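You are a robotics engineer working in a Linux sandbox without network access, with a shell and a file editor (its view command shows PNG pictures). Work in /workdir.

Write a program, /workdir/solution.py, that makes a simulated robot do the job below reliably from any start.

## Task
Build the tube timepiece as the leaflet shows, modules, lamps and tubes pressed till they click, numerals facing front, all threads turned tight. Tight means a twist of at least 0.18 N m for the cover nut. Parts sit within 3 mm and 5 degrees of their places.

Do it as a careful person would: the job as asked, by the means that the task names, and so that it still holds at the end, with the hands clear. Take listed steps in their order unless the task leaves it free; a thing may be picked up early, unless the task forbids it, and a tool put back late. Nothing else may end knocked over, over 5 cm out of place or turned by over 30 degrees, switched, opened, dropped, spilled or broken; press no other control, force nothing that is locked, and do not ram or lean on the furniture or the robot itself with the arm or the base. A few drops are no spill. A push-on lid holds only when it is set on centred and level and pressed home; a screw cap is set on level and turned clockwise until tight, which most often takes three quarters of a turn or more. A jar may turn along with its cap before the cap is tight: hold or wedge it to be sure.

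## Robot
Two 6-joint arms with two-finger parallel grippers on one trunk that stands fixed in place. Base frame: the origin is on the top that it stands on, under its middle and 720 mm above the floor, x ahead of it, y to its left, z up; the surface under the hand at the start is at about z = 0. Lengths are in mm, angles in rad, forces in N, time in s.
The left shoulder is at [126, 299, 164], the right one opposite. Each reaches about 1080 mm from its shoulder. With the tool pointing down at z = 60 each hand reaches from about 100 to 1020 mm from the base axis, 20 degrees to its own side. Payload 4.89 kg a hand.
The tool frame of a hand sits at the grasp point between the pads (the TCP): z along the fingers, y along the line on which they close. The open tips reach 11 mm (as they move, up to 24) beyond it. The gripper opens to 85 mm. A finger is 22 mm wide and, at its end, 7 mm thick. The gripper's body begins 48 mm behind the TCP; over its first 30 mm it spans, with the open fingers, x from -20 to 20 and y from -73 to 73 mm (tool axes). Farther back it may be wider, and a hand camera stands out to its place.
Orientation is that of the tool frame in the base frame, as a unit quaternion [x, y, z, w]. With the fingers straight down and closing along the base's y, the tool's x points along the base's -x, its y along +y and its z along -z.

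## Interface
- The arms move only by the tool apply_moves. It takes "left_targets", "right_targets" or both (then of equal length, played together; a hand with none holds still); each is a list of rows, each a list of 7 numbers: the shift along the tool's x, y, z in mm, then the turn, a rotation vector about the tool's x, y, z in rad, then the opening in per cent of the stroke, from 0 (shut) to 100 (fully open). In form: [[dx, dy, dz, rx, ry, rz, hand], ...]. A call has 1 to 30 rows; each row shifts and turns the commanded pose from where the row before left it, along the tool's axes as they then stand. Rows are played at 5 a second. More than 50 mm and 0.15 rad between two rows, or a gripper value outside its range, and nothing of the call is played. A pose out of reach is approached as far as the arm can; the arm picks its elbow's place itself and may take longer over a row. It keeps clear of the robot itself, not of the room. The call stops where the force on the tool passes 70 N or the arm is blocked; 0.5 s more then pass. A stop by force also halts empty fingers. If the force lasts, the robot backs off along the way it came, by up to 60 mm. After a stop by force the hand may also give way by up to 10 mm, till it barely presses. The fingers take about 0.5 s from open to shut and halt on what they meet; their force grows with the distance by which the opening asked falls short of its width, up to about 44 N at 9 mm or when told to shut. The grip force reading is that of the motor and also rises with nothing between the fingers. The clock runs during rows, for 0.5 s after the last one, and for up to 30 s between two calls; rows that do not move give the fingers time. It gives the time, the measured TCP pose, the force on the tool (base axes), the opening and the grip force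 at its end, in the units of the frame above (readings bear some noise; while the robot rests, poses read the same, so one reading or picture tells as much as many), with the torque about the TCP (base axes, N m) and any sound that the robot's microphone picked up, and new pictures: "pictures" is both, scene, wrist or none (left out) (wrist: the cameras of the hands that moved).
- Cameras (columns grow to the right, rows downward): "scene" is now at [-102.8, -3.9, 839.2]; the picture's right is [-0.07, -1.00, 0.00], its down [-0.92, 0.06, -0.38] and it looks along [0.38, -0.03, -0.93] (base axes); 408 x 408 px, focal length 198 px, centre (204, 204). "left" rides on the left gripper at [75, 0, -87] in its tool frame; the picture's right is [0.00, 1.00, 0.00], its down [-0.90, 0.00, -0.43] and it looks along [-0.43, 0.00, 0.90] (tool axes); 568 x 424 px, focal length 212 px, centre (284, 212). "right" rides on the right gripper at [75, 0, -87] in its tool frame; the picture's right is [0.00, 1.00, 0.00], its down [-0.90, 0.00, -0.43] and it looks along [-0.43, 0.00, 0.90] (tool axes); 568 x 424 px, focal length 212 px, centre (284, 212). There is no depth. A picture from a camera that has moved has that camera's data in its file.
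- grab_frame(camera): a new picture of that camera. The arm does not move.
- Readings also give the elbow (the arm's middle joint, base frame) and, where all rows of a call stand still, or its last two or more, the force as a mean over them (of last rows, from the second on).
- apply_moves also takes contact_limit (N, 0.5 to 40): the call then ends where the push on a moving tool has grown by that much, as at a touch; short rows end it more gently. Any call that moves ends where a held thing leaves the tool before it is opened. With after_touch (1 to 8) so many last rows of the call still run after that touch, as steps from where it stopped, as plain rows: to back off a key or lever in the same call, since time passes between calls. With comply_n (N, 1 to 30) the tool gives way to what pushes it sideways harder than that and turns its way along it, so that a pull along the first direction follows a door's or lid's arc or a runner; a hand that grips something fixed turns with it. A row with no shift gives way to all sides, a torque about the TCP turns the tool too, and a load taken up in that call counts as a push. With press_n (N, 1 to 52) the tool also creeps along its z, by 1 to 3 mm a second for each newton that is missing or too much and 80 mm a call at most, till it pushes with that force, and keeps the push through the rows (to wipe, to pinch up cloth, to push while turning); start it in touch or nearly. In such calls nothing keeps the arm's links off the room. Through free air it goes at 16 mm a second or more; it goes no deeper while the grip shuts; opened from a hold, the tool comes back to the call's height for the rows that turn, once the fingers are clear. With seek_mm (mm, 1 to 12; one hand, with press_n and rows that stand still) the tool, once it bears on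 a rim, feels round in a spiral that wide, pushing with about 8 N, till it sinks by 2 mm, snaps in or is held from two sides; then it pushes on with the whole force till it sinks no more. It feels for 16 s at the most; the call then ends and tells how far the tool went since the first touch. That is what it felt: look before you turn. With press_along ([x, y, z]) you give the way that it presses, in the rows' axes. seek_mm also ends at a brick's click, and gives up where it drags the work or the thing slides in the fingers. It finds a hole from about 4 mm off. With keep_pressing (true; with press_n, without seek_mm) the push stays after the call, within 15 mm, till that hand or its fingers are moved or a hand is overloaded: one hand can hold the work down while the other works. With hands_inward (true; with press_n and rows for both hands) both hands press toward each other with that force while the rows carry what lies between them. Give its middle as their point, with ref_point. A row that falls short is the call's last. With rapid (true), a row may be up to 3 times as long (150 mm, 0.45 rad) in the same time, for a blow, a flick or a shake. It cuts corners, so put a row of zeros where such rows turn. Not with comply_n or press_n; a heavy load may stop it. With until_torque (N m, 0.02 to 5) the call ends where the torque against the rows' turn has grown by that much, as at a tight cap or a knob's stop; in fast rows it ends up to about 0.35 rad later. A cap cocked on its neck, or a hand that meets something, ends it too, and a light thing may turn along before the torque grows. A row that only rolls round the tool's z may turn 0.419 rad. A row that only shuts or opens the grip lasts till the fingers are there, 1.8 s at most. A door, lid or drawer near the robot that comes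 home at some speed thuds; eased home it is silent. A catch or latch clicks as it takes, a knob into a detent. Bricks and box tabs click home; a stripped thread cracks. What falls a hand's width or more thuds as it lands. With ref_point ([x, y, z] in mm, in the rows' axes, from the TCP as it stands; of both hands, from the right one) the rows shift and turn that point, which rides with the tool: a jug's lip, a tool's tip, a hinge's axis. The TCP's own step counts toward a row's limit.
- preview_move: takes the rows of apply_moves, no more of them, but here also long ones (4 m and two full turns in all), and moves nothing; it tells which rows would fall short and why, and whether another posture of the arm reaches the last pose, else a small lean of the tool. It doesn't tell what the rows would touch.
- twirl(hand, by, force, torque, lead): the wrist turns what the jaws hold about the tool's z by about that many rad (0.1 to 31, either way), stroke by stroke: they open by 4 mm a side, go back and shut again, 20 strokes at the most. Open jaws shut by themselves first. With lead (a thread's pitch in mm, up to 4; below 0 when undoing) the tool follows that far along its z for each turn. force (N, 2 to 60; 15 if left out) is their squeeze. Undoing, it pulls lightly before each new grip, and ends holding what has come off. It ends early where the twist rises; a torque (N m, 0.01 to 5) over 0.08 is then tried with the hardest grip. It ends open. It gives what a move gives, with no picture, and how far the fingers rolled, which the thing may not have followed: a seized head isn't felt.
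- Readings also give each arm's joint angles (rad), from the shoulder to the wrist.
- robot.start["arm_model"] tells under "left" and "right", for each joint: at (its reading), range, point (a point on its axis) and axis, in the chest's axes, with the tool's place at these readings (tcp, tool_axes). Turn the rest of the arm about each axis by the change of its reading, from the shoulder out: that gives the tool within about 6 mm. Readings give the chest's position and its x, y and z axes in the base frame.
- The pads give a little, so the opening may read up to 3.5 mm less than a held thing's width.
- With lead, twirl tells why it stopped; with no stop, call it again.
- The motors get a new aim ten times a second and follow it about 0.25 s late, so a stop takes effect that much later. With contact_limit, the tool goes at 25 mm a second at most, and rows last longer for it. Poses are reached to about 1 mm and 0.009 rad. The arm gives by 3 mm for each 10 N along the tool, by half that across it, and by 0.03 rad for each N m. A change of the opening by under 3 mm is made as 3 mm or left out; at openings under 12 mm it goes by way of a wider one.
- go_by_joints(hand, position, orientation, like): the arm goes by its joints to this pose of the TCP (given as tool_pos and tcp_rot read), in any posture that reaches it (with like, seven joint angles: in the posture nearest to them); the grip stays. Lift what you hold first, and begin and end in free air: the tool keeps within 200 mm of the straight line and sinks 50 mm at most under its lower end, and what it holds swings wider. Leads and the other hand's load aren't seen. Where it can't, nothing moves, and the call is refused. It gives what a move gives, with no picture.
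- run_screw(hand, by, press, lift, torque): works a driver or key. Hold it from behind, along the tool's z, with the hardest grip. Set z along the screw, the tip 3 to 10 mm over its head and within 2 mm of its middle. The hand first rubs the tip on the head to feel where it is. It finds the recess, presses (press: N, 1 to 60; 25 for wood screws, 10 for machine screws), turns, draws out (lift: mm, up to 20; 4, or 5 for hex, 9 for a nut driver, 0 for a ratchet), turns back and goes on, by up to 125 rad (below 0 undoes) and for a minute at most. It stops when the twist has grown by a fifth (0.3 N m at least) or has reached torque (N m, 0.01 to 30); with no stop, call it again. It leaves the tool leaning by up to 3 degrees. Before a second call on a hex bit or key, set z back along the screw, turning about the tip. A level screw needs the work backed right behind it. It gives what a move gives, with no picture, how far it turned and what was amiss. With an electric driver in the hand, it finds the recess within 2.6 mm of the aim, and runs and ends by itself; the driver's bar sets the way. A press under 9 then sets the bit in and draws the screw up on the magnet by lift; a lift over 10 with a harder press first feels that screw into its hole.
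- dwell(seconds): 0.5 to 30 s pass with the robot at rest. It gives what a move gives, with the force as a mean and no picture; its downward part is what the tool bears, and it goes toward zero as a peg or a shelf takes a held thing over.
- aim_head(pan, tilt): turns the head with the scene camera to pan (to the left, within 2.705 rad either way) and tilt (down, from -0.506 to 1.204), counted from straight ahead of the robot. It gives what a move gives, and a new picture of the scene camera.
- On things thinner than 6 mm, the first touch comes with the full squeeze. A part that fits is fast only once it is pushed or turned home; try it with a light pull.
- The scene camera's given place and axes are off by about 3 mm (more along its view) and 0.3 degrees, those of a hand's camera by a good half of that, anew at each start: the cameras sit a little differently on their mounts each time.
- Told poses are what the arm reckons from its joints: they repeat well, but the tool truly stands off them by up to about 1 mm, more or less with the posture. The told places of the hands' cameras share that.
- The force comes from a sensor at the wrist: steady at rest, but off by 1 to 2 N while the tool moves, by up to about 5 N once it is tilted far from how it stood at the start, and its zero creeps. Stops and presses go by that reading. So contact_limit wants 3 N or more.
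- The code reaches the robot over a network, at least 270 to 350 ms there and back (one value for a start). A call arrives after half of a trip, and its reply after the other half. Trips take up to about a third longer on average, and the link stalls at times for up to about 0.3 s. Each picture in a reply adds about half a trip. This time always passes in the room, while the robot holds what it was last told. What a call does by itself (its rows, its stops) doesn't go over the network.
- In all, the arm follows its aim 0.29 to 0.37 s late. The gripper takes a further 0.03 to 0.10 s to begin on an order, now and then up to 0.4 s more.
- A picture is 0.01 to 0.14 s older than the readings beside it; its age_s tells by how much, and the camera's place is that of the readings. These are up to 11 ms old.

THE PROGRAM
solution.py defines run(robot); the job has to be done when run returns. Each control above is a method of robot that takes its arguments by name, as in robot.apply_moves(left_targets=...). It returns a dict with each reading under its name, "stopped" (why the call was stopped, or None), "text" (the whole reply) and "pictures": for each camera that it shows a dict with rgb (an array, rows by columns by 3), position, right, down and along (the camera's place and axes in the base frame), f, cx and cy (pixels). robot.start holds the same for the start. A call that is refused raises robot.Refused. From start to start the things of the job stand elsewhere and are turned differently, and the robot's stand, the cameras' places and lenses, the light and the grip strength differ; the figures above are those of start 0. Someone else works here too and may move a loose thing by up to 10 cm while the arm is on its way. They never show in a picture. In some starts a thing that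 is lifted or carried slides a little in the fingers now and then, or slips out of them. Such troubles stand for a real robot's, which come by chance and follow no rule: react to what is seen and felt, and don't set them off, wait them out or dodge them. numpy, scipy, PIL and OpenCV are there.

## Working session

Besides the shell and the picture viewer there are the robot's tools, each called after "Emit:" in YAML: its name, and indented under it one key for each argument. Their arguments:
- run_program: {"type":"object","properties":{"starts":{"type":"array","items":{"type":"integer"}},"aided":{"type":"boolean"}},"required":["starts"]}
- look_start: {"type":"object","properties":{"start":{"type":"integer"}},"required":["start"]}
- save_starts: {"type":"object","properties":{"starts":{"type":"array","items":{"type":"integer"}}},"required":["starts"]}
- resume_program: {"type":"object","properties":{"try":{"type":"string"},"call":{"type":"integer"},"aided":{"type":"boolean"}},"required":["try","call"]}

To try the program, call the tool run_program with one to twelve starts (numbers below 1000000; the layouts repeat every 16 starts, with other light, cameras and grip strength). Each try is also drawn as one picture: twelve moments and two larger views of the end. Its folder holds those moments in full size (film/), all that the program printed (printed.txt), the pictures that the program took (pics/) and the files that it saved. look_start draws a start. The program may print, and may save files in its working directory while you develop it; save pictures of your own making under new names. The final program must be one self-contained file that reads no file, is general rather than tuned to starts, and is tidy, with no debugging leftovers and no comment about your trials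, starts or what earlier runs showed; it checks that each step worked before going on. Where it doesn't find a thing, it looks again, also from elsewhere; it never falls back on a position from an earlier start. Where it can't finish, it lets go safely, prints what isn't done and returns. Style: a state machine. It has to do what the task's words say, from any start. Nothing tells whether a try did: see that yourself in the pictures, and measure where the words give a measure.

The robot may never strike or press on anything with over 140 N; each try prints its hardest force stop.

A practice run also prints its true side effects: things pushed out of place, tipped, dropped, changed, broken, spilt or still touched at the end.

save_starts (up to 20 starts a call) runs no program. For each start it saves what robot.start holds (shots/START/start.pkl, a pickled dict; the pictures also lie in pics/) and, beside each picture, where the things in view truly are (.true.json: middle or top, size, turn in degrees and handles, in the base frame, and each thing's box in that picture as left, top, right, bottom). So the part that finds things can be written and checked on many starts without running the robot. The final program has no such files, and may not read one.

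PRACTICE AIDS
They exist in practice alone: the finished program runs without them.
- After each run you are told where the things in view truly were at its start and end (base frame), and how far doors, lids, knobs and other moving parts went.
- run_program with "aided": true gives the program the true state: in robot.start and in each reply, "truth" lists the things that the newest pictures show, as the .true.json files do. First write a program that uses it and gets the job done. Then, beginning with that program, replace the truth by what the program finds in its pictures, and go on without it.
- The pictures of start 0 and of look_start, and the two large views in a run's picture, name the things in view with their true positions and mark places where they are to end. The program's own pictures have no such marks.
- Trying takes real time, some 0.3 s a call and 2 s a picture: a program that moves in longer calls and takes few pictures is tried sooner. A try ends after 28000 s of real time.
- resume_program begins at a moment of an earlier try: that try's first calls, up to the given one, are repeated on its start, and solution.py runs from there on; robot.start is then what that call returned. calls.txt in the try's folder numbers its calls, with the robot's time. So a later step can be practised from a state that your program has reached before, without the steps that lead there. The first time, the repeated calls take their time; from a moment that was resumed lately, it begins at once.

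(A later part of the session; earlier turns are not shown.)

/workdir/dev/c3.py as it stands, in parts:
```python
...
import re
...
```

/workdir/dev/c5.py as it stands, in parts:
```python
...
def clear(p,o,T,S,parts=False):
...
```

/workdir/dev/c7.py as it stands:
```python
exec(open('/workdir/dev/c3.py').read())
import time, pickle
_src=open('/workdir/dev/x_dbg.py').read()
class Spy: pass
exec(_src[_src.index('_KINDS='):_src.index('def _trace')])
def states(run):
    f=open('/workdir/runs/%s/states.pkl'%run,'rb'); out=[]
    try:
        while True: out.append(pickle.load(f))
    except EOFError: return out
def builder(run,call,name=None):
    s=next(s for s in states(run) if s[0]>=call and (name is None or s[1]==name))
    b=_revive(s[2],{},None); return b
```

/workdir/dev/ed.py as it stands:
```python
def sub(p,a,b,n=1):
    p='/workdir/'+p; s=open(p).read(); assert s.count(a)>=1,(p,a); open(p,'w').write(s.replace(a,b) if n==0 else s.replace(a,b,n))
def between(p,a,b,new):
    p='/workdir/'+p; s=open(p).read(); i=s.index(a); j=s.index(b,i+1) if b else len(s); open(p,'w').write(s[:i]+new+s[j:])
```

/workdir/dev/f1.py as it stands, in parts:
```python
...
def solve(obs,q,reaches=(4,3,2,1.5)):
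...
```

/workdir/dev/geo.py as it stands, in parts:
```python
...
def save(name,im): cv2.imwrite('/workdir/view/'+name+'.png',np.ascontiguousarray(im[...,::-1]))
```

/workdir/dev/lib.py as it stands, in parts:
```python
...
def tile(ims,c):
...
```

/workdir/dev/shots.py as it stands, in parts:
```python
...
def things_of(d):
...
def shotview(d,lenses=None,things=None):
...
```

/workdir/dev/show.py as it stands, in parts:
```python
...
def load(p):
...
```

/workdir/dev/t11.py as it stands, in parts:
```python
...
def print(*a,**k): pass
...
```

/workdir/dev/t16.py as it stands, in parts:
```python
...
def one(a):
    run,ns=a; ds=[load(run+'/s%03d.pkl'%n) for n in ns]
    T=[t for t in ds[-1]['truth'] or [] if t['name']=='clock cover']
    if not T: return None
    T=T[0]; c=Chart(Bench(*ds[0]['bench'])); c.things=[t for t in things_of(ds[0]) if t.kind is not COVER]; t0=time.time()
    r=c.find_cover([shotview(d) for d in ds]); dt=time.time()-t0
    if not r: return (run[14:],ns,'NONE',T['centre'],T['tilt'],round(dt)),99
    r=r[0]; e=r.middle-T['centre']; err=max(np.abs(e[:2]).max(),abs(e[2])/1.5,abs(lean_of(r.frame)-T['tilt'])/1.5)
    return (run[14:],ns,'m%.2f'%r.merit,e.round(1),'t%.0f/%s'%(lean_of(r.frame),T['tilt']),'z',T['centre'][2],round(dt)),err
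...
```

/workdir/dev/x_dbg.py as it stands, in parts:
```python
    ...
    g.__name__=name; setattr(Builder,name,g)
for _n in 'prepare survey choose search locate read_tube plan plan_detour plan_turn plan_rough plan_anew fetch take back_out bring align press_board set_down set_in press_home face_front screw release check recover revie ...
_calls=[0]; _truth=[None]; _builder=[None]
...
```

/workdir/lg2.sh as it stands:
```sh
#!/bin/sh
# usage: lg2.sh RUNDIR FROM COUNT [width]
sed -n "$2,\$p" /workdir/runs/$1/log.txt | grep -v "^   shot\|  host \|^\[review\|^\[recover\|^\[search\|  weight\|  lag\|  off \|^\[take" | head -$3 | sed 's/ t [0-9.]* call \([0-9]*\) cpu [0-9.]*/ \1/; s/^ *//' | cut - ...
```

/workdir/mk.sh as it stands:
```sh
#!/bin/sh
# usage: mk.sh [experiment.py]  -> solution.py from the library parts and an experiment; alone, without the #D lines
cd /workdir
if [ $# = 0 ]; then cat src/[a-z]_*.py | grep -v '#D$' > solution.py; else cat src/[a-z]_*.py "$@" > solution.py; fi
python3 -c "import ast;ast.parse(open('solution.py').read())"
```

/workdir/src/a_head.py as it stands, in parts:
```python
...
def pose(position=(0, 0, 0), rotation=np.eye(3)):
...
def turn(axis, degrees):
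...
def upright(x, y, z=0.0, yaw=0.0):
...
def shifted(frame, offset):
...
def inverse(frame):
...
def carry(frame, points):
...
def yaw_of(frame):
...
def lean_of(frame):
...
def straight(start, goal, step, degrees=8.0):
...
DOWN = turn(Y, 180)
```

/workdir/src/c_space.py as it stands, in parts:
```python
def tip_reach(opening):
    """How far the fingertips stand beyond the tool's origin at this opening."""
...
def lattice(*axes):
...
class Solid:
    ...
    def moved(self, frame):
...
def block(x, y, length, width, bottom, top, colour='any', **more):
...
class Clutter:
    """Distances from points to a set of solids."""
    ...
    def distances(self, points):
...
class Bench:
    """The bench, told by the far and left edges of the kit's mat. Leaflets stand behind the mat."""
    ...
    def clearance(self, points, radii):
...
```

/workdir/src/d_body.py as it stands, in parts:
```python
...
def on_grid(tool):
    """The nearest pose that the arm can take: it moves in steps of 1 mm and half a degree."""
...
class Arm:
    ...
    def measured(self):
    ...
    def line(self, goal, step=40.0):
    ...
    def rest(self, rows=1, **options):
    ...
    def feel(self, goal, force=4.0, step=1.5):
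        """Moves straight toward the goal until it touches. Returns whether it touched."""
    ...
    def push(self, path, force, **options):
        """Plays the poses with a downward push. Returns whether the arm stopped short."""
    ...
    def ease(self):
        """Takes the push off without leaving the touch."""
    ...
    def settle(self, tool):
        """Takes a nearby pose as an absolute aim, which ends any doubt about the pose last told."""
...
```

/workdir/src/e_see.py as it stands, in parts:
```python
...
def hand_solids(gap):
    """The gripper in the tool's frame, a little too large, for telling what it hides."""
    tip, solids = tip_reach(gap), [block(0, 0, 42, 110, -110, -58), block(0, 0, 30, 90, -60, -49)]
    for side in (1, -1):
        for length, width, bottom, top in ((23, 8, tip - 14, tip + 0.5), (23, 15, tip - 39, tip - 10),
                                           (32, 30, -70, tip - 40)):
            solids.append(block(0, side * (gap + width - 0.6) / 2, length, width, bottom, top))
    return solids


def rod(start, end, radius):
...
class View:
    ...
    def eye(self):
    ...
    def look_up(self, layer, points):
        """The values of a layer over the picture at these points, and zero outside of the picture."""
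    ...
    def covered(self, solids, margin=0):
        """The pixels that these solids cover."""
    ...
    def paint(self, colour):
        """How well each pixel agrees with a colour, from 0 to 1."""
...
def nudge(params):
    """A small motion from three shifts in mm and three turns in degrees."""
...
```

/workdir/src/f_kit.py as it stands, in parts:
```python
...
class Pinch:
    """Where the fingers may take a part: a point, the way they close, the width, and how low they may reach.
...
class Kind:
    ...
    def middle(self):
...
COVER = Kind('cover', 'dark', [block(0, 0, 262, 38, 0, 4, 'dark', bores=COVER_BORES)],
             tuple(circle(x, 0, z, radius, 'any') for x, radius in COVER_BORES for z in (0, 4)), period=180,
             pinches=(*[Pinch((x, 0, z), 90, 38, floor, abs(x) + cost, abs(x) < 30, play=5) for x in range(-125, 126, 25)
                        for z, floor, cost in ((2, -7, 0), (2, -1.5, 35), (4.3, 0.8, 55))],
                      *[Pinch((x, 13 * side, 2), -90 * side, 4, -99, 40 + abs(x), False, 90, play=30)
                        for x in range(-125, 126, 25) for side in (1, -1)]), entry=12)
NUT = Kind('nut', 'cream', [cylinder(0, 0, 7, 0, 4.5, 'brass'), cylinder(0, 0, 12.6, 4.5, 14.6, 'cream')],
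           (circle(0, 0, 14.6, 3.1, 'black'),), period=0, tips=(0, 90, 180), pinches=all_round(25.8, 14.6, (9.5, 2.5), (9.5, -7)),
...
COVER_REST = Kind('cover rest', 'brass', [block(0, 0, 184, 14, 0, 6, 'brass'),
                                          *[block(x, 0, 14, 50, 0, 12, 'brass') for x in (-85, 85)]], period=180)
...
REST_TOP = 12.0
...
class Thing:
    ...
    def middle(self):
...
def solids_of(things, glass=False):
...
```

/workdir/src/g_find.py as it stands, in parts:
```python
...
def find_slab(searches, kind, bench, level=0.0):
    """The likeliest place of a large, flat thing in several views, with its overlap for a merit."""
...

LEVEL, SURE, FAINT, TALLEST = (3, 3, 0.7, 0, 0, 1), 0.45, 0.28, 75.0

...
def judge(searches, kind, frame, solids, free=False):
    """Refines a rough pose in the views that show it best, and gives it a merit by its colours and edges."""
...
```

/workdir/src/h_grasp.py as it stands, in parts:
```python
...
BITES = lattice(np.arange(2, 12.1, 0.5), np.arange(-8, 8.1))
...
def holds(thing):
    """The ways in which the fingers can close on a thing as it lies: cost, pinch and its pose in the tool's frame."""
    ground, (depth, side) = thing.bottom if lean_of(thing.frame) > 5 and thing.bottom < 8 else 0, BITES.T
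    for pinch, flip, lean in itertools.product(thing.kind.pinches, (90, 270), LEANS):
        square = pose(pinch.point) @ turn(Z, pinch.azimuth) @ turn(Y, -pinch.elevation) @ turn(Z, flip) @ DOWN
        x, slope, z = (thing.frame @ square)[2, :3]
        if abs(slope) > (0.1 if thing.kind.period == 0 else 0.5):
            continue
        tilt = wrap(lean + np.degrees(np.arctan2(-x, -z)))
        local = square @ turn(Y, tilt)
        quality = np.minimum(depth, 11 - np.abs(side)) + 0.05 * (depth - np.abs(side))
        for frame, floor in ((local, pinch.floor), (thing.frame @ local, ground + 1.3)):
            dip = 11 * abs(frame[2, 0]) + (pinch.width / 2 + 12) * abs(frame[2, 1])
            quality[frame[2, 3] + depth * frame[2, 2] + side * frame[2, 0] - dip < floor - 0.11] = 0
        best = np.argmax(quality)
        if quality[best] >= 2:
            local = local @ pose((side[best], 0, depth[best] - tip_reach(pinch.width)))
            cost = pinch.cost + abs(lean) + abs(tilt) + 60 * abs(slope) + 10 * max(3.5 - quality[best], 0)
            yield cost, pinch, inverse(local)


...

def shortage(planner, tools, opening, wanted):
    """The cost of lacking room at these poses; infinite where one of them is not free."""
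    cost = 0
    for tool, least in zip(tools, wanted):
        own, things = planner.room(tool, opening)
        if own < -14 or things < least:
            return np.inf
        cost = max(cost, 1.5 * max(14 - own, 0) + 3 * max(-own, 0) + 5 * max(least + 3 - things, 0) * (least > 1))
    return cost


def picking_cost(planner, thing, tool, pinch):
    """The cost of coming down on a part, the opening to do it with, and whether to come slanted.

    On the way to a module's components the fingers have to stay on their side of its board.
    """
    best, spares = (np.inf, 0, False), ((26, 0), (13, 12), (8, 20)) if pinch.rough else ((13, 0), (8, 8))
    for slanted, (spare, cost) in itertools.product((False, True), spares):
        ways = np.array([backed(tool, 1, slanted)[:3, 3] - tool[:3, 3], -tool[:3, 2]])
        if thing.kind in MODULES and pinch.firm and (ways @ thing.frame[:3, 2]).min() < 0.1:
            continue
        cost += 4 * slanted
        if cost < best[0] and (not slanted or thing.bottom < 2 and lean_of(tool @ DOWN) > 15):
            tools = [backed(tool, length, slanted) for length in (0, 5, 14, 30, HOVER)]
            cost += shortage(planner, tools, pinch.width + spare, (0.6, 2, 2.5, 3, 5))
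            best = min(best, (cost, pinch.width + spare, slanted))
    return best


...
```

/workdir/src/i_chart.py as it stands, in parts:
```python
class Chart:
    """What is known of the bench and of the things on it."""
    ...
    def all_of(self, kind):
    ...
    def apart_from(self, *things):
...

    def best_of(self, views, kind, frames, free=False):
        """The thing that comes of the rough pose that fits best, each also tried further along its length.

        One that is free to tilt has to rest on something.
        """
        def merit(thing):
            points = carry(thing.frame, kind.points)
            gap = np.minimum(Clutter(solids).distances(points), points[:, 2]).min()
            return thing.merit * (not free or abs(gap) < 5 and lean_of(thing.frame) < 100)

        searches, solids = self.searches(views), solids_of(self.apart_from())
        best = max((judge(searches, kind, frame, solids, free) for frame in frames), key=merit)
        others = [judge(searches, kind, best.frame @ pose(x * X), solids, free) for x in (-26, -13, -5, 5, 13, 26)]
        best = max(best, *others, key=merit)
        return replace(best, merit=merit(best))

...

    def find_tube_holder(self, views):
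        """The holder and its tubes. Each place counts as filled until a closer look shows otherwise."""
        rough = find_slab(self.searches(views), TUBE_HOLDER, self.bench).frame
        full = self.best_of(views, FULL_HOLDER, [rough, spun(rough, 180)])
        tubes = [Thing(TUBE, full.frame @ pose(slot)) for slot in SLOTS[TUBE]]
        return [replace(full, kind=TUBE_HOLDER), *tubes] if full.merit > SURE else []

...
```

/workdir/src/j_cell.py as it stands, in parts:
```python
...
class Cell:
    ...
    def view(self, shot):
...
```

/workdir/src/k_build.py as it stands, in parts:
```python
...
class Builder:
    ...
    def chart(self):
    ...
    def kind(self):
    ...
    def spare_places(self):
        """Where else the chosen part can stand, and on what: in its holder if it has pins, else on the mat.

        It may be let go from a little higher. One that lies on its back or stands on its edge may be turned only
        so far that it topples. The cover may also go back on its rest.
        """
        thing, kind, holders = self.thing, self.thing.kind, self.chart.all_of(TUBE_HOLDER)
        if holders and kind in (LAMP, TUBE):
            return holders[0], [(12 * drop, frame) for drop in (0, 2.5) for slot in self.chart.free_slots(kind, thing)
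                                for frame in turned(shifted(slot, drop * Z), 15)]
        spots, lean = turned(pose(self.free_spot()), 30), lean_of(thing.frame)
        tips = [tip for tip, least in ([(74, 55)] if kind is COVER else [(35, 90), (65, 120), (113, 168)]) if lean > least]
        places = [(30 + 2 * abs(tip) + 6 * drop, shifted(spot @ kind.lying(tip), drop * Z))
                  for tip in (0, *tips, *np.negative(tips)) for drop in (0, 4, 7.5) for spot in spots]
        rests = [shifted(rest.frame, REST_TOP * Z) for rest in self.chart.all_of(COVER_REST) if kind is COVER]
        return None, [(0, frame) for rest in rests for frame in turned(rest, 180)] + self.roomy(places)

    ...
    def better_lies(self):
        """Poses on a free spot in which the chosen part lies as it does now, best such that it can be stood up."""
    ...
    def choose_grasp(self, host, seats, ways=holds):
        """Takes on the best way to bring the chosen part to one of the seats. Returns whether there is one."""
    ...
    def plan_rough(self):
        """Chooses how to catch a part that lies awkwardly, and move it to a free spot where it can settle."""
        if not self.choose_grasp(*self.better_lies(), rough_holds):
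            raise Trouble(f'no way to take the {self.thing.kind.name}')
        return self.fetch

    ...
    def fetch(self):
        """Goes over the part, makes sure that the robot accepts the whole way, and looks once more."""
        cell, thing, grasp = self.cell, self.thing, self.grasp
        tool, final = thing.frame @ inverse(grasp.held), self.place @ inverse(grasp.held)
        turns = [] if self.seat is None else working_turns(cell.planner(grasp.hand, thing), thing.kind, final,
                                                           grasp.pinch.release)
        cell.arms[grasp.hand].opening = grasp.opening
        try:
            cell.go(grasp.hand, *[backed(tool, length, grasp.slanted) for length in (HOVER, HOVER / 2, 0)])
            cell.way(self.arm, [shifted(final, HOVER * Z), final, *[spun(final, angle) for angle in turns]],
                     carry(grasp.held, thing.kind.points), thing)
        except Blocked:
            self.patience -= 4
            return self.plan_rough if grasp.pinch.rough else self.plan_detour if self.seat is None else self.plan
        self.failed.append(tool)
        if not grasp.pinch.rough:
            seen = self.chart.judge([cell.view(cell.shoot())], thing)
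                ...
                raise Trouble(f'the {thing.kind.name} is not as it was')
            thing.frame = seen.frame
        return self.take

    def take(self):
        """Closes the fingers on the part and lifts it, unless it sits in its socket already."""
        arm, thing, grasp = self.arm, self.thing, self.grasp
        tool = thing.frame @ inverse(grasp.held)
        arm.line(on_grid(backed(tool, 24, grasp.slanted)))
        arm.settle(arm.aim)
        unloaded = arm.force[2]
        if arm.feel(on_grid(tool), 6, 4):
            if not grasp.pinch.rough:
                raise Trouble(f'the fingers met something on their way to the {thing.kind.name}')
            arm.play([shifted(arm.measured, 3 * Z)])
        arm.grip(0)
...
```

```bash
cd /workdir; sed -n 135,200p src/e_see.py; sed -n 1,30p src/a_head.py; grep -n "def nudge" -A6 src/*.py
```

```text
    @property
    def eye(self):
        return self.frame[:3, 3]

    def pixels(self, in_camera):
        return self.centre + self.focal * in_camera[..., :2] / np.maximum(in_camera[..., 2:], 1e-3)

    def project(self, points):
        return self.pixels(carry(inverse(self.frame), points))

    def ground(self, pixels, height):
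        """Where the rays through these pixels meet a level plane."""
        flat = (np.asarray(pixels, float) - self.centre) / self.focal
        rays = np.concatenate([flat, np.ones_like(flat[..., :1])], axis=-1) @ self.frame[:3, :3].T
        return self.eye + rays * (height - self.eye[2]) / np.minimum(rays[..., 2:], -1e-3)

    def inside(self, pixels, margin=3):
        size = np.array(self.image.shape[1::-1]) - 1
        return np.all((pixels > margin) & (pixels < size - margin), axis=-1)

    def scale(self, point):
        """Pixels to the millimetre at this point."""
        return self.focal / max(carry(inverse(self.frame), point)[2], 20)

    def sample(self, pixels):
        where = np.moveaxis(pixels[..., ::-1], -1, 0)
        return np.stack([ndimage.map_coordinates(self.image[..., channel], where, order=1, mode='nearest')
                         for channel in range(3)], axis=-1)

    def look_up(self, layer, points):
        """The values of a layer over the picture at these points, and zero outside of the picture."""
        where = np.moveaxis(self.project(points)[..., ::-1], -1, 0)
        return ndimage.map_coordinates(layer.astype(np.float32), where, order=1)

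    def covered(self, solids, margin=0):
        """The pixels that these solids cover."""
        mask = np.zeros(self.image.shape[:2], np.uint8)
        for solid in solids:
            points = carry(inverse(self.frame), solid.corners())
            if points[:, 2].min() < 5:
                points = carry(inverse(self.frame), solid.points())
            if np.any(points[:, 2] > 5):
                fill(mask, self.pixels(points[points[:, 2] > 5]), 1)
        return cv2.dilate(mask, np.ones((2 * margin + 1,) * 2, np.uint8)) > 0

    def balance(self, bench, solids):
        """Takes out the cast and brightness of the picture by the bare mat and bench in it."""
        pixels = np.argwhere((self.clear & ~self.covered(solids, 2))[::5, ::5])[:, ::-1] * 5
        points = self.ground(pixels, 0)
        off = self.tones[pixels[:, 1], pixels[:, 0]] - np.where(bench.on_mat(points)[:, None], MAT_TONE, BENCH_TONE)
        bare = bench.holds(points, -25)
        self.tones = self.tones - np.median(off[bare] if bare.sum() > 30 else off, axis=0).astype(np.float32)

    def paint(self, colour):
        """How well each pixel agrees with a colour, from 0 to 1."""
        if colour not in self.paints:
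            paint, (red, blue, brightness) = PAINTS[colour], np.moveaxis(self.tones, -1, 0)
            saturation = np.hypot(red, blue)
            self.paints[colour] = np.minimum.reduce([
                within(np.degrees(np.arctan2(blue, red)), paint.hue, 10), within(brightness, paint.brightness, 0.25),
                within(saturation, paint.saturation, 0.01 + 0.25 * saturation), self.clear]).astype(np.float32)
        return self.paints[colour]

    def shows(self, points, solids=(), margin=0.6):
        """Which points are in the picture with nothing in the way."""
"""Builds the tube timepiece: modules, spacers, cover, nuts, lamps and tubes, in the leaflet's order.

Lengths are in mm. A pose is a 4 x 4 matrix in the base frame. One arm works at a time while the
other stands upright. Every part is measured with the hand camera before it is taken, measured again
in the hand against the plinth, set in by touch, and checked before the next one is begun.
"""
import itertools
import re
from collections import Counter
from dataclasses import dataclass, field, replace
from functools import cached_property

import cv2
import numpy as np
from scipy import ndimage
from scipy.spatial.transform import Rotation

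HANDS = ('right', 'left')
X, Y, Z = np.eye(3)


# ---------------------------------------------------------------- poses

def pose(position=(0, 0, 0), rotation=np.eye(3)):
    result = np.eye(4)
    result[:3, :3], result[:3, 3] = rotation, position
    return result


def turn(axis, degrees):
src/e_see.py:244:def nudge(params):
src/e_see.py-245-    """A small motion from three shifts in mm and three turns in degrees."""
src/e_see.py-246-    return pose(params[:3], Rotation.from_rotvec(np.radians(params[3:6])).as_matrix())
src/e_see.py-247-
src/e_see.py-248-
src/e_see.py-249-def register(sights, spreads, reaches=(3.0, 2.0, 1.25)):
src/e_see.py-250-    """Fits parameters so that edges fall on the steps in the pictures.
```

```bash
cd /workdir; python3 - <<'E'
exec(open('/workdir/dev/ed.py').read())
sub('src/g_find.py','''LEVEL, SURE, FAINT''','''def fit_dark(searches, frames):
    """Rough poses of the cover, each shifted and tilted till it lies on what is dark in the views, the best first."""
    points = lattice(np.arange(-138, 139, 4), (-26, -22, -15, -7, 0, 7, 15, 22, 26), [2])
    dark, results = Clutter(COVER.solids, hollow=True).distances(points) < 0, []
    layers = {blur: [cv2.GaussianBlur(search.layer('dark', (0, 0), search.view.clear.shape[::-1]), (0, 0), blur) - 0.5
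                     for search in searches] for blur in (6, 2)}

    def errors(frame, blur):
        return np.hstack([search.view.look_up(layer, carry(frame, points)) + 0.5 - dark
                          for search, layer in zip(searches, layers[blur])])

    for frame in frames:
        for blur in (6,) * 8 + (2,) * 6:
            error = errors(frame, blur)
            slopes = np.array([errors(frame @ nudge(step), blur) - error for step in np.eye(6) / 2]) * 2
            frame = frame @ nudge(-np.linalg.solve(slopes @ slopes.T + 0.01 * np.eye(6), slopes @ error))
        results.append((np.sum(errors(frame, 2) ** 2), frame))
    return [frame for _, frame in sorted(results, key=lambda result: result[0])]


LEVEL, SURE, FAINT''')
between('src/i_chart.py','    def best_of(','    def find_tube_holder','''    def best_of(self, views, kind, frames):
        """The thing that comes of the rough pose that fits best, which is also tried further along its length."""
        searches, solids = self.searches(views), solids_of(self.apart_from())
        best = max((judge(searches, kind, frame, solids) for frame in frames), key=lambda thing: thing.merit)
        others = [judge(searches, kind, best.frame @ pose(x * X), solids) for x in (-26, -13, -5, 5, 13, 26)]
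        return max(best, *others, key=lambda thing: thing.merit)

    def rests(self, thing):
        """Whether a thing touches the bench or something on it, without reaching into it."""
        points = carry(thing.frame, thing.kind.points)
        return abs(np.minimum(Clutter(solids_of(self.apart_from())).distances(points), points[:, 2]).min()) < 6

    def find_cover(self, views):
        """The cover: level on its rest or on the bench, or else aslant on whatever it has fallen on."""
        searches = self.searches(views)
        slabs = [find_slab(searches, COVER, self.bench, level) for level in (REST_TOP, 0)]
        covers = [self.best_of(views, COVER, [slab.frame for slab in slabs])]
        if self.all_of(COVER_REST):
            slabs += [find_slab(searches, COVER, self.bench, level) for level in (24, 40)]
            tilts = [turn(Y, pitch) for pitch in (0, 14, -14)] + [turn(X, roll) for roll in (40, -40, 80, -80)]
            best = fit_dark(searches, [slab.frame @ tilt for slab in slabs for tilt in tilts])[0]
            for frame in fit_dark(searches, [best @ pose(x * X) for x in (0, 13, -13, 26, -26)])[:2]:
                cover = judge(searches, COVER, frame, solids_of(self.apart_from()), free=True)
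                covers.append(replace(cover, merit=cover.merit - 0.04))
        cover = max(covers, key=lambda thing: thing.merit * self.rests(thing))
        print('      cover %.2f'%cover.merit,cover.middle.round(),'y%.0f t%.0f'%(yaw_of(cover.frame),lean_of(cover.frame)))  #D
        return [cover] if cover.merit > 0.52 and self.rests(cover) else []

''')
E
time python3 dev/t16.py 059 | grep '>>'
```

```text
>> 059_start1 (63,) m0.80 [-3.3  2.1  0. ] t0/0 z 2.0 4
>> 059_start1 (64, 65) m0.78 [-3.6  2.1 -1. ] t0/0 z 2.0 7
>> 059_start3 (50,) m0.61 [ 3.3 -0.8 -7.6] t13/15 z 31.0 4
>> 059_start4 (56,) NONE [208.0, -5.0, 40.0] 12 3
>> 059_start7 (51,) NONE [227.0, 30.0, 44.0] 16 4
>> 059_start7 (54, 55) NONE [251.0, -176.0, 19.0] 90 6
>> 059_start7 (92, 93) m0.69 [-51.9 232.4 -17. ] t0/90 z 19.0 3
>> 059_start9 (47,) m0.76 [14.8 73.6  0. ] t0/0 z 2.0 3
>> 84 bad 8 pairs bad 3 flat z off 18
real	3m42.748s
user	6m44.481s
sys	0m27.946s
```

```bash
cd /workdir; python3 - <<'E'
exec(open('/workdir/dev/ed.py').read())
sub('src/i_chart.py','''        return abs(np.minimum(Clutter(solids_of(self.apart_from())).distances(points), points[:, 2]).min()) < 6''',
'''        return -3.8 < np.minimum(Clutter(solids_of(self.apart_from())).distances(points), points[:, 2]).min() < 6''')
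sub('src/i_chart.py','''        if self.all_of(COVER_REST):
            slabs +=''','''        if not self.floor:
            slabs +=''')
sub('src/i_chart.py','''            for frame in fit_dark(searches, [best @ pose(x * X) for x in (0, 13, -13, 26, -26)])[:2]:
                cover = judge(searches, COVER, frame, solids_of(self.apart_from()), free=True)
                covers.append(replace(cover, merit=cover.merit - 0.04))
        cover = max(covers, key=lambda thing: thing.merit * self.rests(thing))
''','''            covers += [judge(searches, COVER, frame, solids_of(self.apart_from()), free=True)
                       for frame in fit_dark(searches, [best @ pose(x * X) for x in (0, 13, -13, 26, -26)])[:2]]
        cover = max(covers, key=lambda thing: thing.merit * self.rests(thing))
        for level in (0, REST_TOP):
            if lean_of(cover.frame) < 1.3 and abs(cover.frame[2, 3] - level) < 3:
                cover.frame = upright(*cover.frame[:2, 3], level, yaw_of(cover.frame))
''')
sub('dev/t16.py',"c.things=[t","c.floor=0; c.things=[t")
E
cat > dev/t17.py <<'E'
exec(open('/workdir/dev/c7.py').read())
ims=[]
for run,ns in (('059_start7',(54,55)),('059_start7',(92,93))):
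    ds=[load('/workdir/runs/%s/s%03d.pkl'%(run,n)) for n in ns]; c=Chart(Bench(*ds[0]['bench'])); c.things=[t for t in things_of(ds[0]) if t.kind is not COVER]
    V=[shotview(d) for d in ds]; S=c.searches(V); T=[t for t in ds[-1]['truth'] if t['name']=='clock cover'][0]; print(run,T['centre'],T['yaw'],T['tilt'])
    sl=[find_slab(S,COVER,c.bench,lv) for lv in (0,12,24,40)]; print([(s.frame[:3,3],round(yaw_of(s.frame))) for s in sl])
    tilts = [turn(Y, pitch) for pitch in (0, 14, -14)] + [turn(X, roll) for roll in (40, -40, 80, -80)]
    F=fit_dark(S,[s.frame@t for s in sl for t in tilts])
    for f in F[:3]: j=judge(S,COVER,f,solids_of(c.things),True); print('  ',f[:3,3],'%.0f t%.0f -> %.2f'%(yaw_of(f),lean_of(f),j.merit),c.rests(j))
    for v,s in zip(V,S):
        im=(255*(np.clip(v.image,0,255)/255)**.6); e=v.paint('dark')*(1-s.explained)*v.clear
        im[...,0]=np.maximum(im[...,0],255*e); im[~v.clear]*=.4; ims.append(cv2.resize(im.astype(np.uint8),(400,298)))
save('a',tile(ims,4))
E
python3 dev/t17.py
```

```text
059_start7 [251.0, -176.0, 19.0] -134.0 90
[(array([  -6., -255.,    0.]), 21), (array([   0., -258.,   12.]), 21), (array([   6., -261.,   24.]), 21), (array([225.,  -3.,  40.]), 96)]
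   [229.62 -25.2   59.62] 98 t1 -> 0.31 False
   [229.62 -25.2   59.62] 98 t1 -> 0.31 False
   [229.63 -25.21  59.62] 98 t1 -> 0.31 False
059_start7 [251.0, -176.0, 19.0] -134.0 90
[(array([201.,  45.,   0.]), 108), (array([201.,  33.,  12.]), 108), (array([ 267., -495.,   24.]), 87), (array([ 261., -483.,   40.]), 84)]
   [ 259.57 -470.49   59.57] 88 t33 -> 0.35 False
   [ 258.82 -459.73   64.41] 86 t38 -> 0.29 False
   [ 259.7  -470.72   60.14] 87 t35 -> 0.32 False
```

View /workdir/view/a.png

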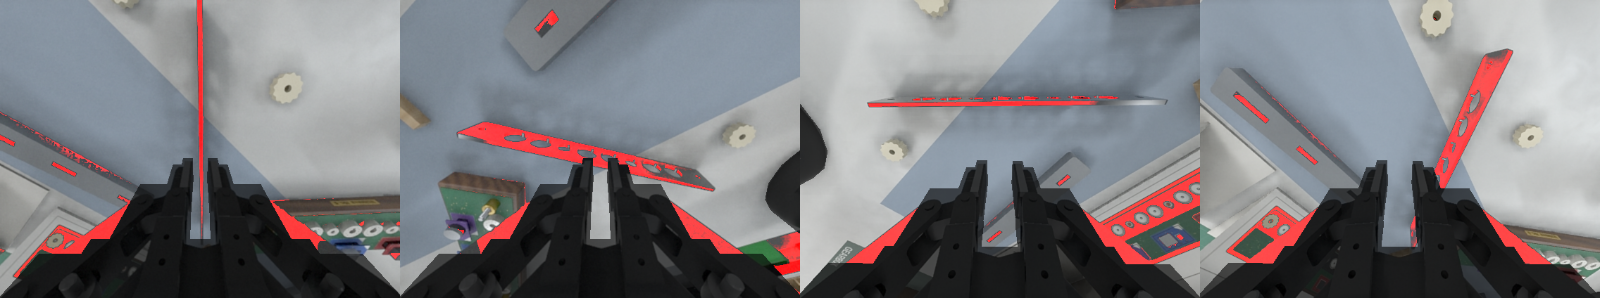

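```bash
cd /workdir; python3 - <<'E'
exec(open('/workdir/dev/ed.py').read())
sub('src/e_see.py','''            solids.append(block(0, side * (gap + width - 0.6) / 2, length, width, bottom, top))
''','''            solids.append(block(0, side * (gap + width - 0.6) / 2, length, width, bottom, top))
        solids.append(rod(np.array([0, side * (gap / 2 + 17), tip - 42]), np.array([0, side * (gap / 8 + 52), -62]), 11))
''')
exec(open('/workdir/dev/c7.py').read())
ims=[]; seen=set()
for f in sorted(glob.glob('/workdir/runs/059_start7/s*.pkl')):
    d=load(f); g=int(d['gap']//12)
    if g in seen: continue
    seen.add(g); v=shotview(d); m=v.covered([s.moved(d['measured']) for s in hand_solids(d['gap'])])
    im=(255*(np.clip(v.image,0,255)/255)**.5); im[m,2]+=60; im[~v.clear,1]+=40; ims.append((d['gap'],im[200:].clip(0,255)))
ims.sort(key=lambda a:a[0]); print([a for a,_ in ims]); save('a',tile([i for _,i in ims],3))
E
```

```text
Traceback (most recent call last):
  File "<stdin>", line 9, in <module>
TypeError: tuple indices must be integers or slices, not str
```

View /workdir/view/a.png

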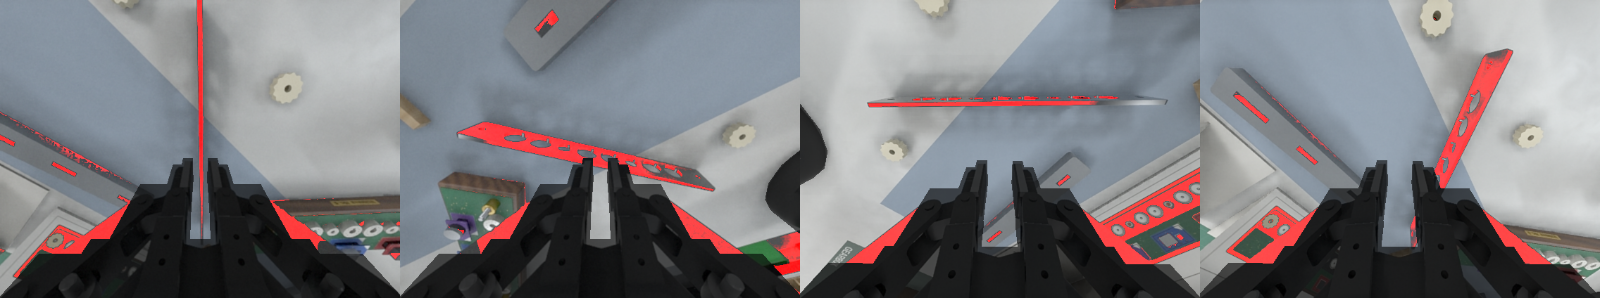

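```bash
cd /workdir; cat > dev/t18.py <<'E'
exec(open('/workdir/dev/c7.py').read())
ims=[]; seen=set()
for f in sorted(glob.glob('/workdir/runs/059_start7/s[0-9]*.pkl')):
    d=load(f); g=int(d['gap']//12)
    if g in seen: continue
    seen.add(g); v=shotview(d); m=v.covered([s.moved(d['measured']) for s in hand_solids(d['gap'])])
    im=(255*(np.clip(v.image,0,255)/255)**.5); im[m,2]+=60; im[~v.clear,1]+=40; ims.append((d['gap'],im[200:].clip(0,255)))
ims.sort(key=lambda a:a[0]); print([a for a,_ in ims]); save('a',tile([i for _,i in ims],3))
E
python3 dev/t18.py
```

```text
[19.8, 32.6, 46.4, 50.9, 85.1]
```

View /workdir/view/a.png

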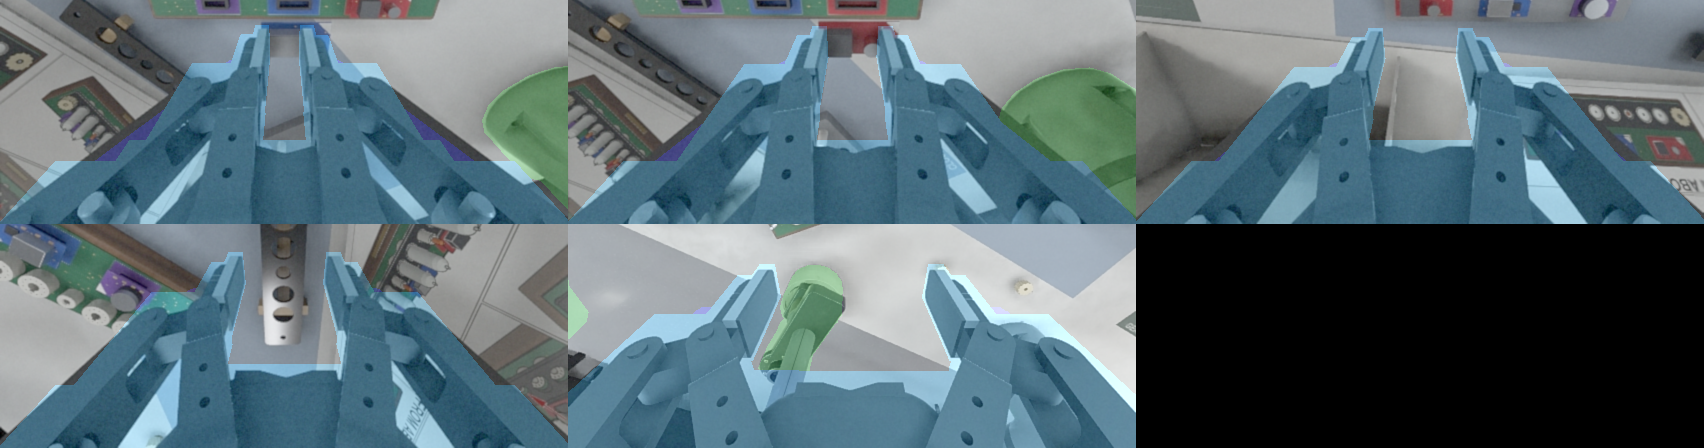

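```bash
cd /workdir; python3 - <<'E'
exec(open('/workdir/dev/ed.py').read())
sub('src/e_see.py','''        solids.append(rod(np.array([0, side * (gap / 2 + 17), tip - 42]), np.array([0, side * (gap / 8 + 52), -62]), 11))
''','''        solids.append(rod(*np.array([(0, side * (gap / 2.3 + 23), tip - 48), (0, side * 62, -56)]), 11))
''')
# cover pinches: no face pinches; deeper bite
between('src/f_kit.py','             pinches=(*[Pinch((x, 0, z), 90, 38','NUT = Kind','''             pinches=tuple(Pinch((x, 0, z), 90, 38, floor, abs(x) + cost, abs(x) < 30, play=5)
                           for z, floor, cost in ((2, -7, 0), (2, -1.5, 35), (4.3, -0.3, 55))
                           for x in range(-125, 126, 25)), entry=12)
''')
sub('src/h_grasp.py','''    ground, (depth, side) = thing.bottom if lean_of(thing.frame) > 5 and thing.bottom < 8 else 0, BITES.T
''','''    ground = thing.bottom if lean_of(thing.frame) > 5 and thing.bottom < 8 else 0
    lowest, (depth, side) = ground + (-0.2 if thing.kind is COVER else 1.3), BITES.T
''')
sub('src/h_grasp.py','(thing.frame @ local, ground + 1.3))','(thing.frame @ local, lowest))')
sub('src/h_grasp.py','''def shortage(''','''def touches(thing):
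    """Ways to put the shut fingers on top of the cover, so as to slide it along."""
    points = carry(thing.frame, COVER.points)
    for x, yaw, lean in itertools.product((0, 37, -37, 108, -108), range(0, 360, 45), (0, 15, -15, 30, -30)):
        spot = carry(thing.frame, (x, 0, 2))
        spot[2] = points[np.linalg.norm(points - spot, axis=1) < 24, 2].max() + 1 + 11 * np.sin(np.radians(abs(lean)))
        tool = pose(spot) @ turn(Z, yaw_of(thing.frame) + yaw) @ DOWN @ turn(Y, lean) @ pose(-tip_reach(0) * Z)
        yield abs(x) + abs(lean), Pinch((x, 0, 4), 0, 0, 0, firm=False, rough=True, play=0), inverse(tool) @ thing.frame


def shortage(''')
sub('src/h_grasp.py','''    best, spares = (np.inf, 0, False), ((26, 0), (13, 12), (8, 20)) if pinch.rough else ((13, 0), (8, 8))
''','''    best, spares = (np.inf, 0, False), ((26, 0), (13, 12), (8, 20)) if pinch.rough else ((13, 0), (8, 8))
    spares = spares if pinch.width else ((0, 0),)
''')
sub('src/k_build.py','''        tips = [tip for tip, least in ([(74, 55)] if kind is COVER else [(35, 90), (65, 120), (113, 168)]) if lean > least]
''','''        tips = [tip for tip, least in ((35, 90), (65, 120), (113, 168)) if lean > least and kind is not COVER]
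''')
sub('src/k_build.py','''One that lies on its back or stands on its edge may be turned only
        so far that it topples. The cover may also go back on its rest.''','''One that lies on its back may be turned only so far that it topples.
        The cover may also go back on its rest.''')
sub('src/k_build.py','''    @property
    def stubborn(''','''    def slides(self):
        """Poses to which the cover can be slid without reaching into anything, the roomier the cheaper."""
        thing, clutter = self.thing, Clutter(solids_of(self.chart.apart_from(self.thing), glass=True))
        body, options = carry(thing.frame, COVER.points), []
        for step in lattice(range(-40, 41, 10), range(-40, 41, 10), [0]):
            rooms = np.array([clutter.distances(body + share * step) for share in (0, 1 / 3, 2 / 3, 1)])
            if step @ step > 400 and self.chart.bench.clearance(body + step, 0 * body[:, 0]) > 5:
                cramp = np.maximum(30 - rooms[-1], 0).mean() + 3 * (min(rooms[0].min(), 1) - min(rooms.min(), 1))
                options.append((20 * cramp + np.linalg.norm(step) / 2, shifted(thing.frame, step)))
        return None, options

    @property
    def stubborn(''')
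sub('src/k_build.py','''        """Chooses how to catch a part that lies awkwardly, and move it to a free spot where it can settle."""
        if not self.choose_grasp(*self.better_lies(), rough_holds):
''','''        """Chooses how to catch a part that lies awkwardly and move it to a free spot, or how to slide the cover."""
        places, ways = (self.slides, touches) if self.thing.kind is COVER else (self.better_lies, rough_holds)
        if not self.choose_grasp(*places(), ways):
''')
sub('src/k_build.py','''            thing.frame = seen.frame
        return self.take
''','''            thing.frame = seen.frame
        return self.take if grasp.pinch.width else self.slide

    def slide(self):
        """Presses lightly on the cover and draws it into the open."""
        arm, grasp = self.arm, self.grasp
        tool = self.thing.frame @ inverse(grasp.held)
        arm.line(on_grid(shifted(tool, 15 * Z)))
        arm.feel(shifted(tool, -12 * Z))
        arm.push(straight(arm.aim, shifted(arm.aim, (self.place - self.thing.frame)[:3, 3]), 2.5), 5)
        print('      slid',(self.place - self.thing.frame)[:3, 3],arm.force,arm.measured[:3,3])  #D
        arm.ease()
        return self.release
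''')
sub('dev/x_dbg.py','fetch take back_out','fetch slide take back_out')
E
python3 dev/t18.py; cat > dev/t14.py <<'E'
exec(open('/workdir/dev/c7.py').read())
for run,call in (('059_start2',410),('059_start3',348),('059_start9',359),('059_start10',678),('059_start11',390),('059_start12',332),('059_start5',343),('059_start6',375),('059_start7',332)):
    b=builder(run,call,'plan'); t=b.thing
    if t.frame[2,3]<1: t.frame=upright(*t.frame[:2,3],0,yaw_of(t.frame))
    s=b.plan; names=[]; t0=time.time()
    try:
        while s.__name__!='fetch': names.append(s.__name__); s=s()
    except Trouble as e: print(run,names,e); continue
    G=b.grasp; tool=t.frame@inverse(G.held); print(run,names[-1],G.hand,G.pinch.point,G.pinch.width,'cost %.0f lean %.0f'%(G.cost,lean_of(tool@DOWN)),'tip z %.1f'%carry(tool,tip_reach(G.pinch.width)*Z)[2],(b.place-t.frame)[:3,3].round(),'%.1f s'%(time.time()-t0))
E
python3 dev/t14.py
```

```text
[19.8, 32.6, 46.4, 50.9, 85.1]
059_start2 plan_detour right (-125, 0, 2) 38 cost 161 lean 0 tip z 0.0 [134.  60.  12.] 5.2 s
059_start3 plan_rough left (0, 0, 4) 0 cost 35 lean 0 tip z 5.0 [10. 40.  0.] 12.7 s
059_start9 plan_rough right (0, 0, 4) 0 cost 15 lean 0 tip z 5.0 [ 20. -20.   0.] 12.8 s
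059_start10 plan_detour left (125, 0, 4.3) 38 cost 241 lean 12 tip z 2.1 [132. 372.  12.] 5.8 s
059_start11 plan_rough right (0, 0, 4) 0 cost 136 lean 0 tip z 5.0 [  0. -40.   0.] 15.8 s
059_start12 plan_detour right (125, 0, 2) 38 cost 145 lean 0 tip z 0.0 [146.  27.  12.] 4.3 s
059_start5 plan_detour right (125, 0, 2) 38 cost 147 lean 20 tip z 34.9 [238. 148. -30.] 4.3 s
059_start6 plan right (0, 0, 2) 38 cost 58 lean 17 tip z 40.6 [-44.  -2.  -3.] 0.2 s
059_start7 plan right (0, 0, 4.3) 38 cost 108 lean 20 tip z 43.6 [-37.  -1.  -2.] 0.4 s
```

View /workdir/view/a.png

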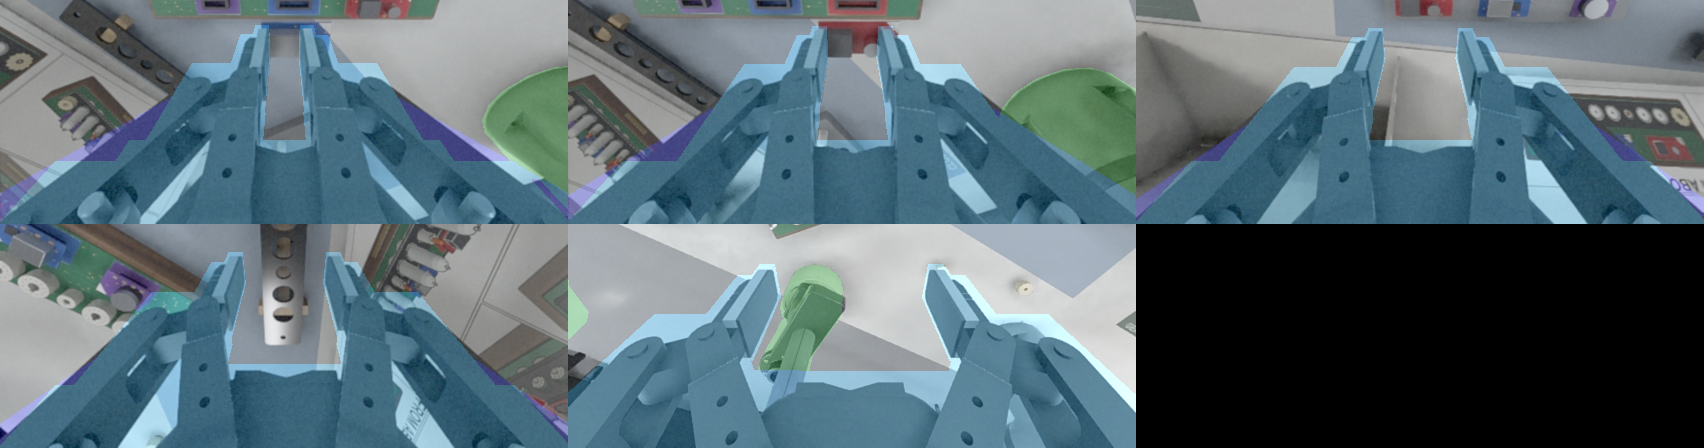

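```bash
cd /workdir; cat dev/rs.py; python3 dev/rs.py runs/059_start3 348 plan
```

```text
# usage: rs.py RUNDIR CALL [state] [extra.py] -> solution.py resuming from the last snapshot at or before CALL
import sys,pickle,base64,os
d='/workdir/runs/'+sys.argv[1]; want=int(sys.argv[2]); rest=sys.argv[3:]; extra=[a for a in rest if a.endswith('.py')]; names=[a for a in rest if not a.endswith('.py')]
f=open(d+'/states.pkl','rb'); best=None
while True:
    try: s=pickle.load(f)
    except EOFError: break
    if s[0]<=want and (not names or s[1]==names[0]): best=s
open('/workdir/dev/x_snap.py','w').write('\nSNAP=%r\n'%base64.b64encode(pickle.dumps(best)))
os.system('cd /workdir && ./mk.sh dev/x_dbg.py dev/x_snap.py '+' '.join(extra)); print('resume',sys.argv[1],'call',best[0],best[1])Traceback (most recent call last):
  File "/workdir/dev/rs.py", line 4, in <module>
    f=open(d+'/states.pkl','rb'); best=None
FileNotFoundError: [Errno 2] No such file or directory: '/workdir/runs/runs/059_start3/states.pkl'
```

```bash
cd /workdir; cat > dev/x_stop.py <<'E'

def STOP(b,name): return name=='choose' and len(b.open)<_n0.setdefault('n',len(b.open)) or _n0.setdefault('n',len(b.open)) is None
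_n0={}
E
python3 dev/rs.py 059_start3 348 plan dev/x_stop.py
```

```text
resume 059_start3 call 348 plan
```

Emit:
resume_program:
  try: "059_start3"
  call: 348
  aided: true

```text
start 3: the program ran to its end; ended at 849 s after 55 calls; force stops 0; side effects: none; picture: runs/060_start3/film.png
truly, at the start (base frame, mm): clock plinth middle [220.0, 118.0, 26.0], turned 112.0 degrees; cover spacer middle [263.0, -60.0, 6.0], turned -37.0 degrees; clock cover middle [384.0, 94.0, 14.0], turned -98.0 degrees; supply module middle [405.0, -288.0, 17.0], turned -90.0 degrees; controller module middle [405.0, -218.0, 16.0], turned -90.0 degrees; timekeeper module middle [405.0, -140.0, 16.0], turned -90.0 degrees; cover nut middle [268.0, -101.0, 8.0], turned -23.0 degrees; cover nut middle [351.0, -192.0, 8.0], turned 67.0 degrees; digit tube middle [294.0, 445.0, 39.0], turned -74.0 degrees; digit tube middle [343.0, 460.0, 39.0], turned -39.0 degrees; digit tube middle [308.0, 397.0, 39.0], turned -94.0 degrees; digit tube middle [358.0, 412.0, 39.0], turned -64.0 degrees; digit tube middle [322.0, 349.0, 39.0], turned -114.0 degrees; digit tube middle [372.0, 364.0, 39.0], turned -59.0 degrees; dot lamp middle [336.0, 302.0, 29.0], turned -74.0 degrees; dot lamp middle [386.0, 316.0, 29.0], turned -74.0 degrees
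truly, at the end (base frame, mm): clock plinth middle [219.0, 118.0, 26.0], turned 113.0 degrees; cover spacer middle [283.0, 14.0, 34.0], turned -55.0 degrees; cover spacer middle [192.0, 236.0, 34.0], turned -34.0 degrees; clock cover middle [237.0, 126.0, 42.0], turned -68.0 degrees; supply module middle [226.0, 40.0, 39.0], turned 113.0 degrees; controller module middle [197.0, 109.0, 38.0], turned 112.0 degrees; timekeeper module middle [170.0, 174.0, 38.0], turned 113.0 degrees; digit tube middle [294.0, 445.0, 39.0], turned -74.0 degrees; digit tube middle [343.0, 460.0, 39.0], turned -39.0 degrees; digit tube middle [308.0, 397.0, 39.0], turned -94.0 degrees; digit tube middle [358.0, 412.0, 39.0], turned -64.0 degrees; digit tube middle [322.0, 349.0, 39.0], turned -114.0 degrees; digit tube middle [372.0, 364.0, 39.0], turned -59.0 degrees; dot lamp middle [336.0, 302.0, 29.0], turned -74.0 degrees; dot lamp middle [386.0, 316.0, 29.0], turned -74.0 degrees
```

```bash
cd /workdir; ./lg2.sh 060_start3 1 30 150
```

```text
[plan] 348 left seat 5 cost 31 lean 11/11 open 51
[plan_detour] 348 left seat 5 cost 31 lean 11/11 open 51
[plan_rough] 348 left seat None cost 35 lean 0/0 open 0
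slid [10. 40.  0.] [-0.2 -1.7  4.8] [298.2 179.2  28.4]
[slide] 357 
cover 0.81 [298. 179.   2.] y113 t0
again 0.74
[locate] 368 cover [298.11 178.99   0.  ] y113 t0 m0.81
[plan] 368 right seat 5 cost 24 lean 0/0 open 51
hover 0.834023662417956 [-0.85  0.68  0.  ] 0.07271066575362609
TRUE clock cover off(tool) [-0.3 -0.4  0.1] dyaw -0 tilt 0/1
load 0.80 0.86 [-0.23  0.14  0.69] [-0.  -0.5  0.1] gap 38.0
TRUE clock cover off(tool) [-0.4 -0.1 -0.6] dyaw 0 tilt 1/1
load 0.79 0.90 [-0.01  0.02  0.06] [-0.  -0.1 -0. ] gap 38.0
miss 0.56 [219.65 118.12   0.17] 112.12
peck 0 touch -0.5 height -0.5 [ 0.4 -1.5  3.1] [] [-0.28  0.13]
press 6 height -0.6 [-0.3 -2.2  6.5] []
check 0.74 z -0.2
[check] 400 
STOP
[stand_up] 403 
```

```bash
cd /workdir; grep -n "afresh\|!\|board\|press \|check\]\|: " runs/059_start10/log.txt | awk -F: '$1>60 && $1<345' | grep -v "host 0.[6-9][0-9] \[ *-\?0\.[0-9]* *-\?0\." | cut -c1-165 | head -70
```

```text
65:      ! apply_moves 94 None ['snap']
67:      press 18 height 0.4 [-0.7 -3.2 18.1] ['snap']
68:[check] t 227.8 call 99 cpu 0.0 
107:      press 18 height 8.3 [-2.5 -4.  17.2] []
108:      press 25 height 7.5 [-3.  -1.3 23.8] []
109:      press 32 height 5.9 [-4.4  1.9 31.6] []
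110:      press 39 height 5.5 [-2.6 -0.4 39.5] []
111:      press 46 height 5.2 [-3.6 -1.2 45.3] []
112:      board 10 height 5.0 [-0.9 -0.2  9.4] []
113:      board 20 height 3.6 [-3.3 -0.4 19.4] []
114:      board 30 height 3.1 [ 7.9 -0.4 23.5] []
115:      board 40 height 1.0 [-9.6 -8.3 40. ] []
116:      board 50 height -0.1 [-7.4 -6.3 50. ] []
117:[press_board] t 328.3 call 159 cpu 0.0 
118:press_board: the controller module does not click
127:fetch: the controller module is not as it was
130:      host 0.64 [-8.26 14.6   0.19] -1.4 afresh
155:search: no controller module is to be seen
198:search: no controller module is to be seen
238:search: no controller module is to be seen
261:      ! apply_moves 470 None ['snap']
262:      press 18 height 1.0 [-1.  -0.4 14.3] ['snap']
263:[check] t 985.1 call 474 cpu 0.0 
291:      press 6 height 0.2 [-1.6  1.1  6. ] []
295:[check] t 1055.1 call 513 cpu 1.1 
326:      press 6 height 0.9 [-1.2  2.5  5.6] []
330:[check] t 1162.8 call 561 cpu 1.2 
341:bring: DROP cover at [257. 293. 104.]
```

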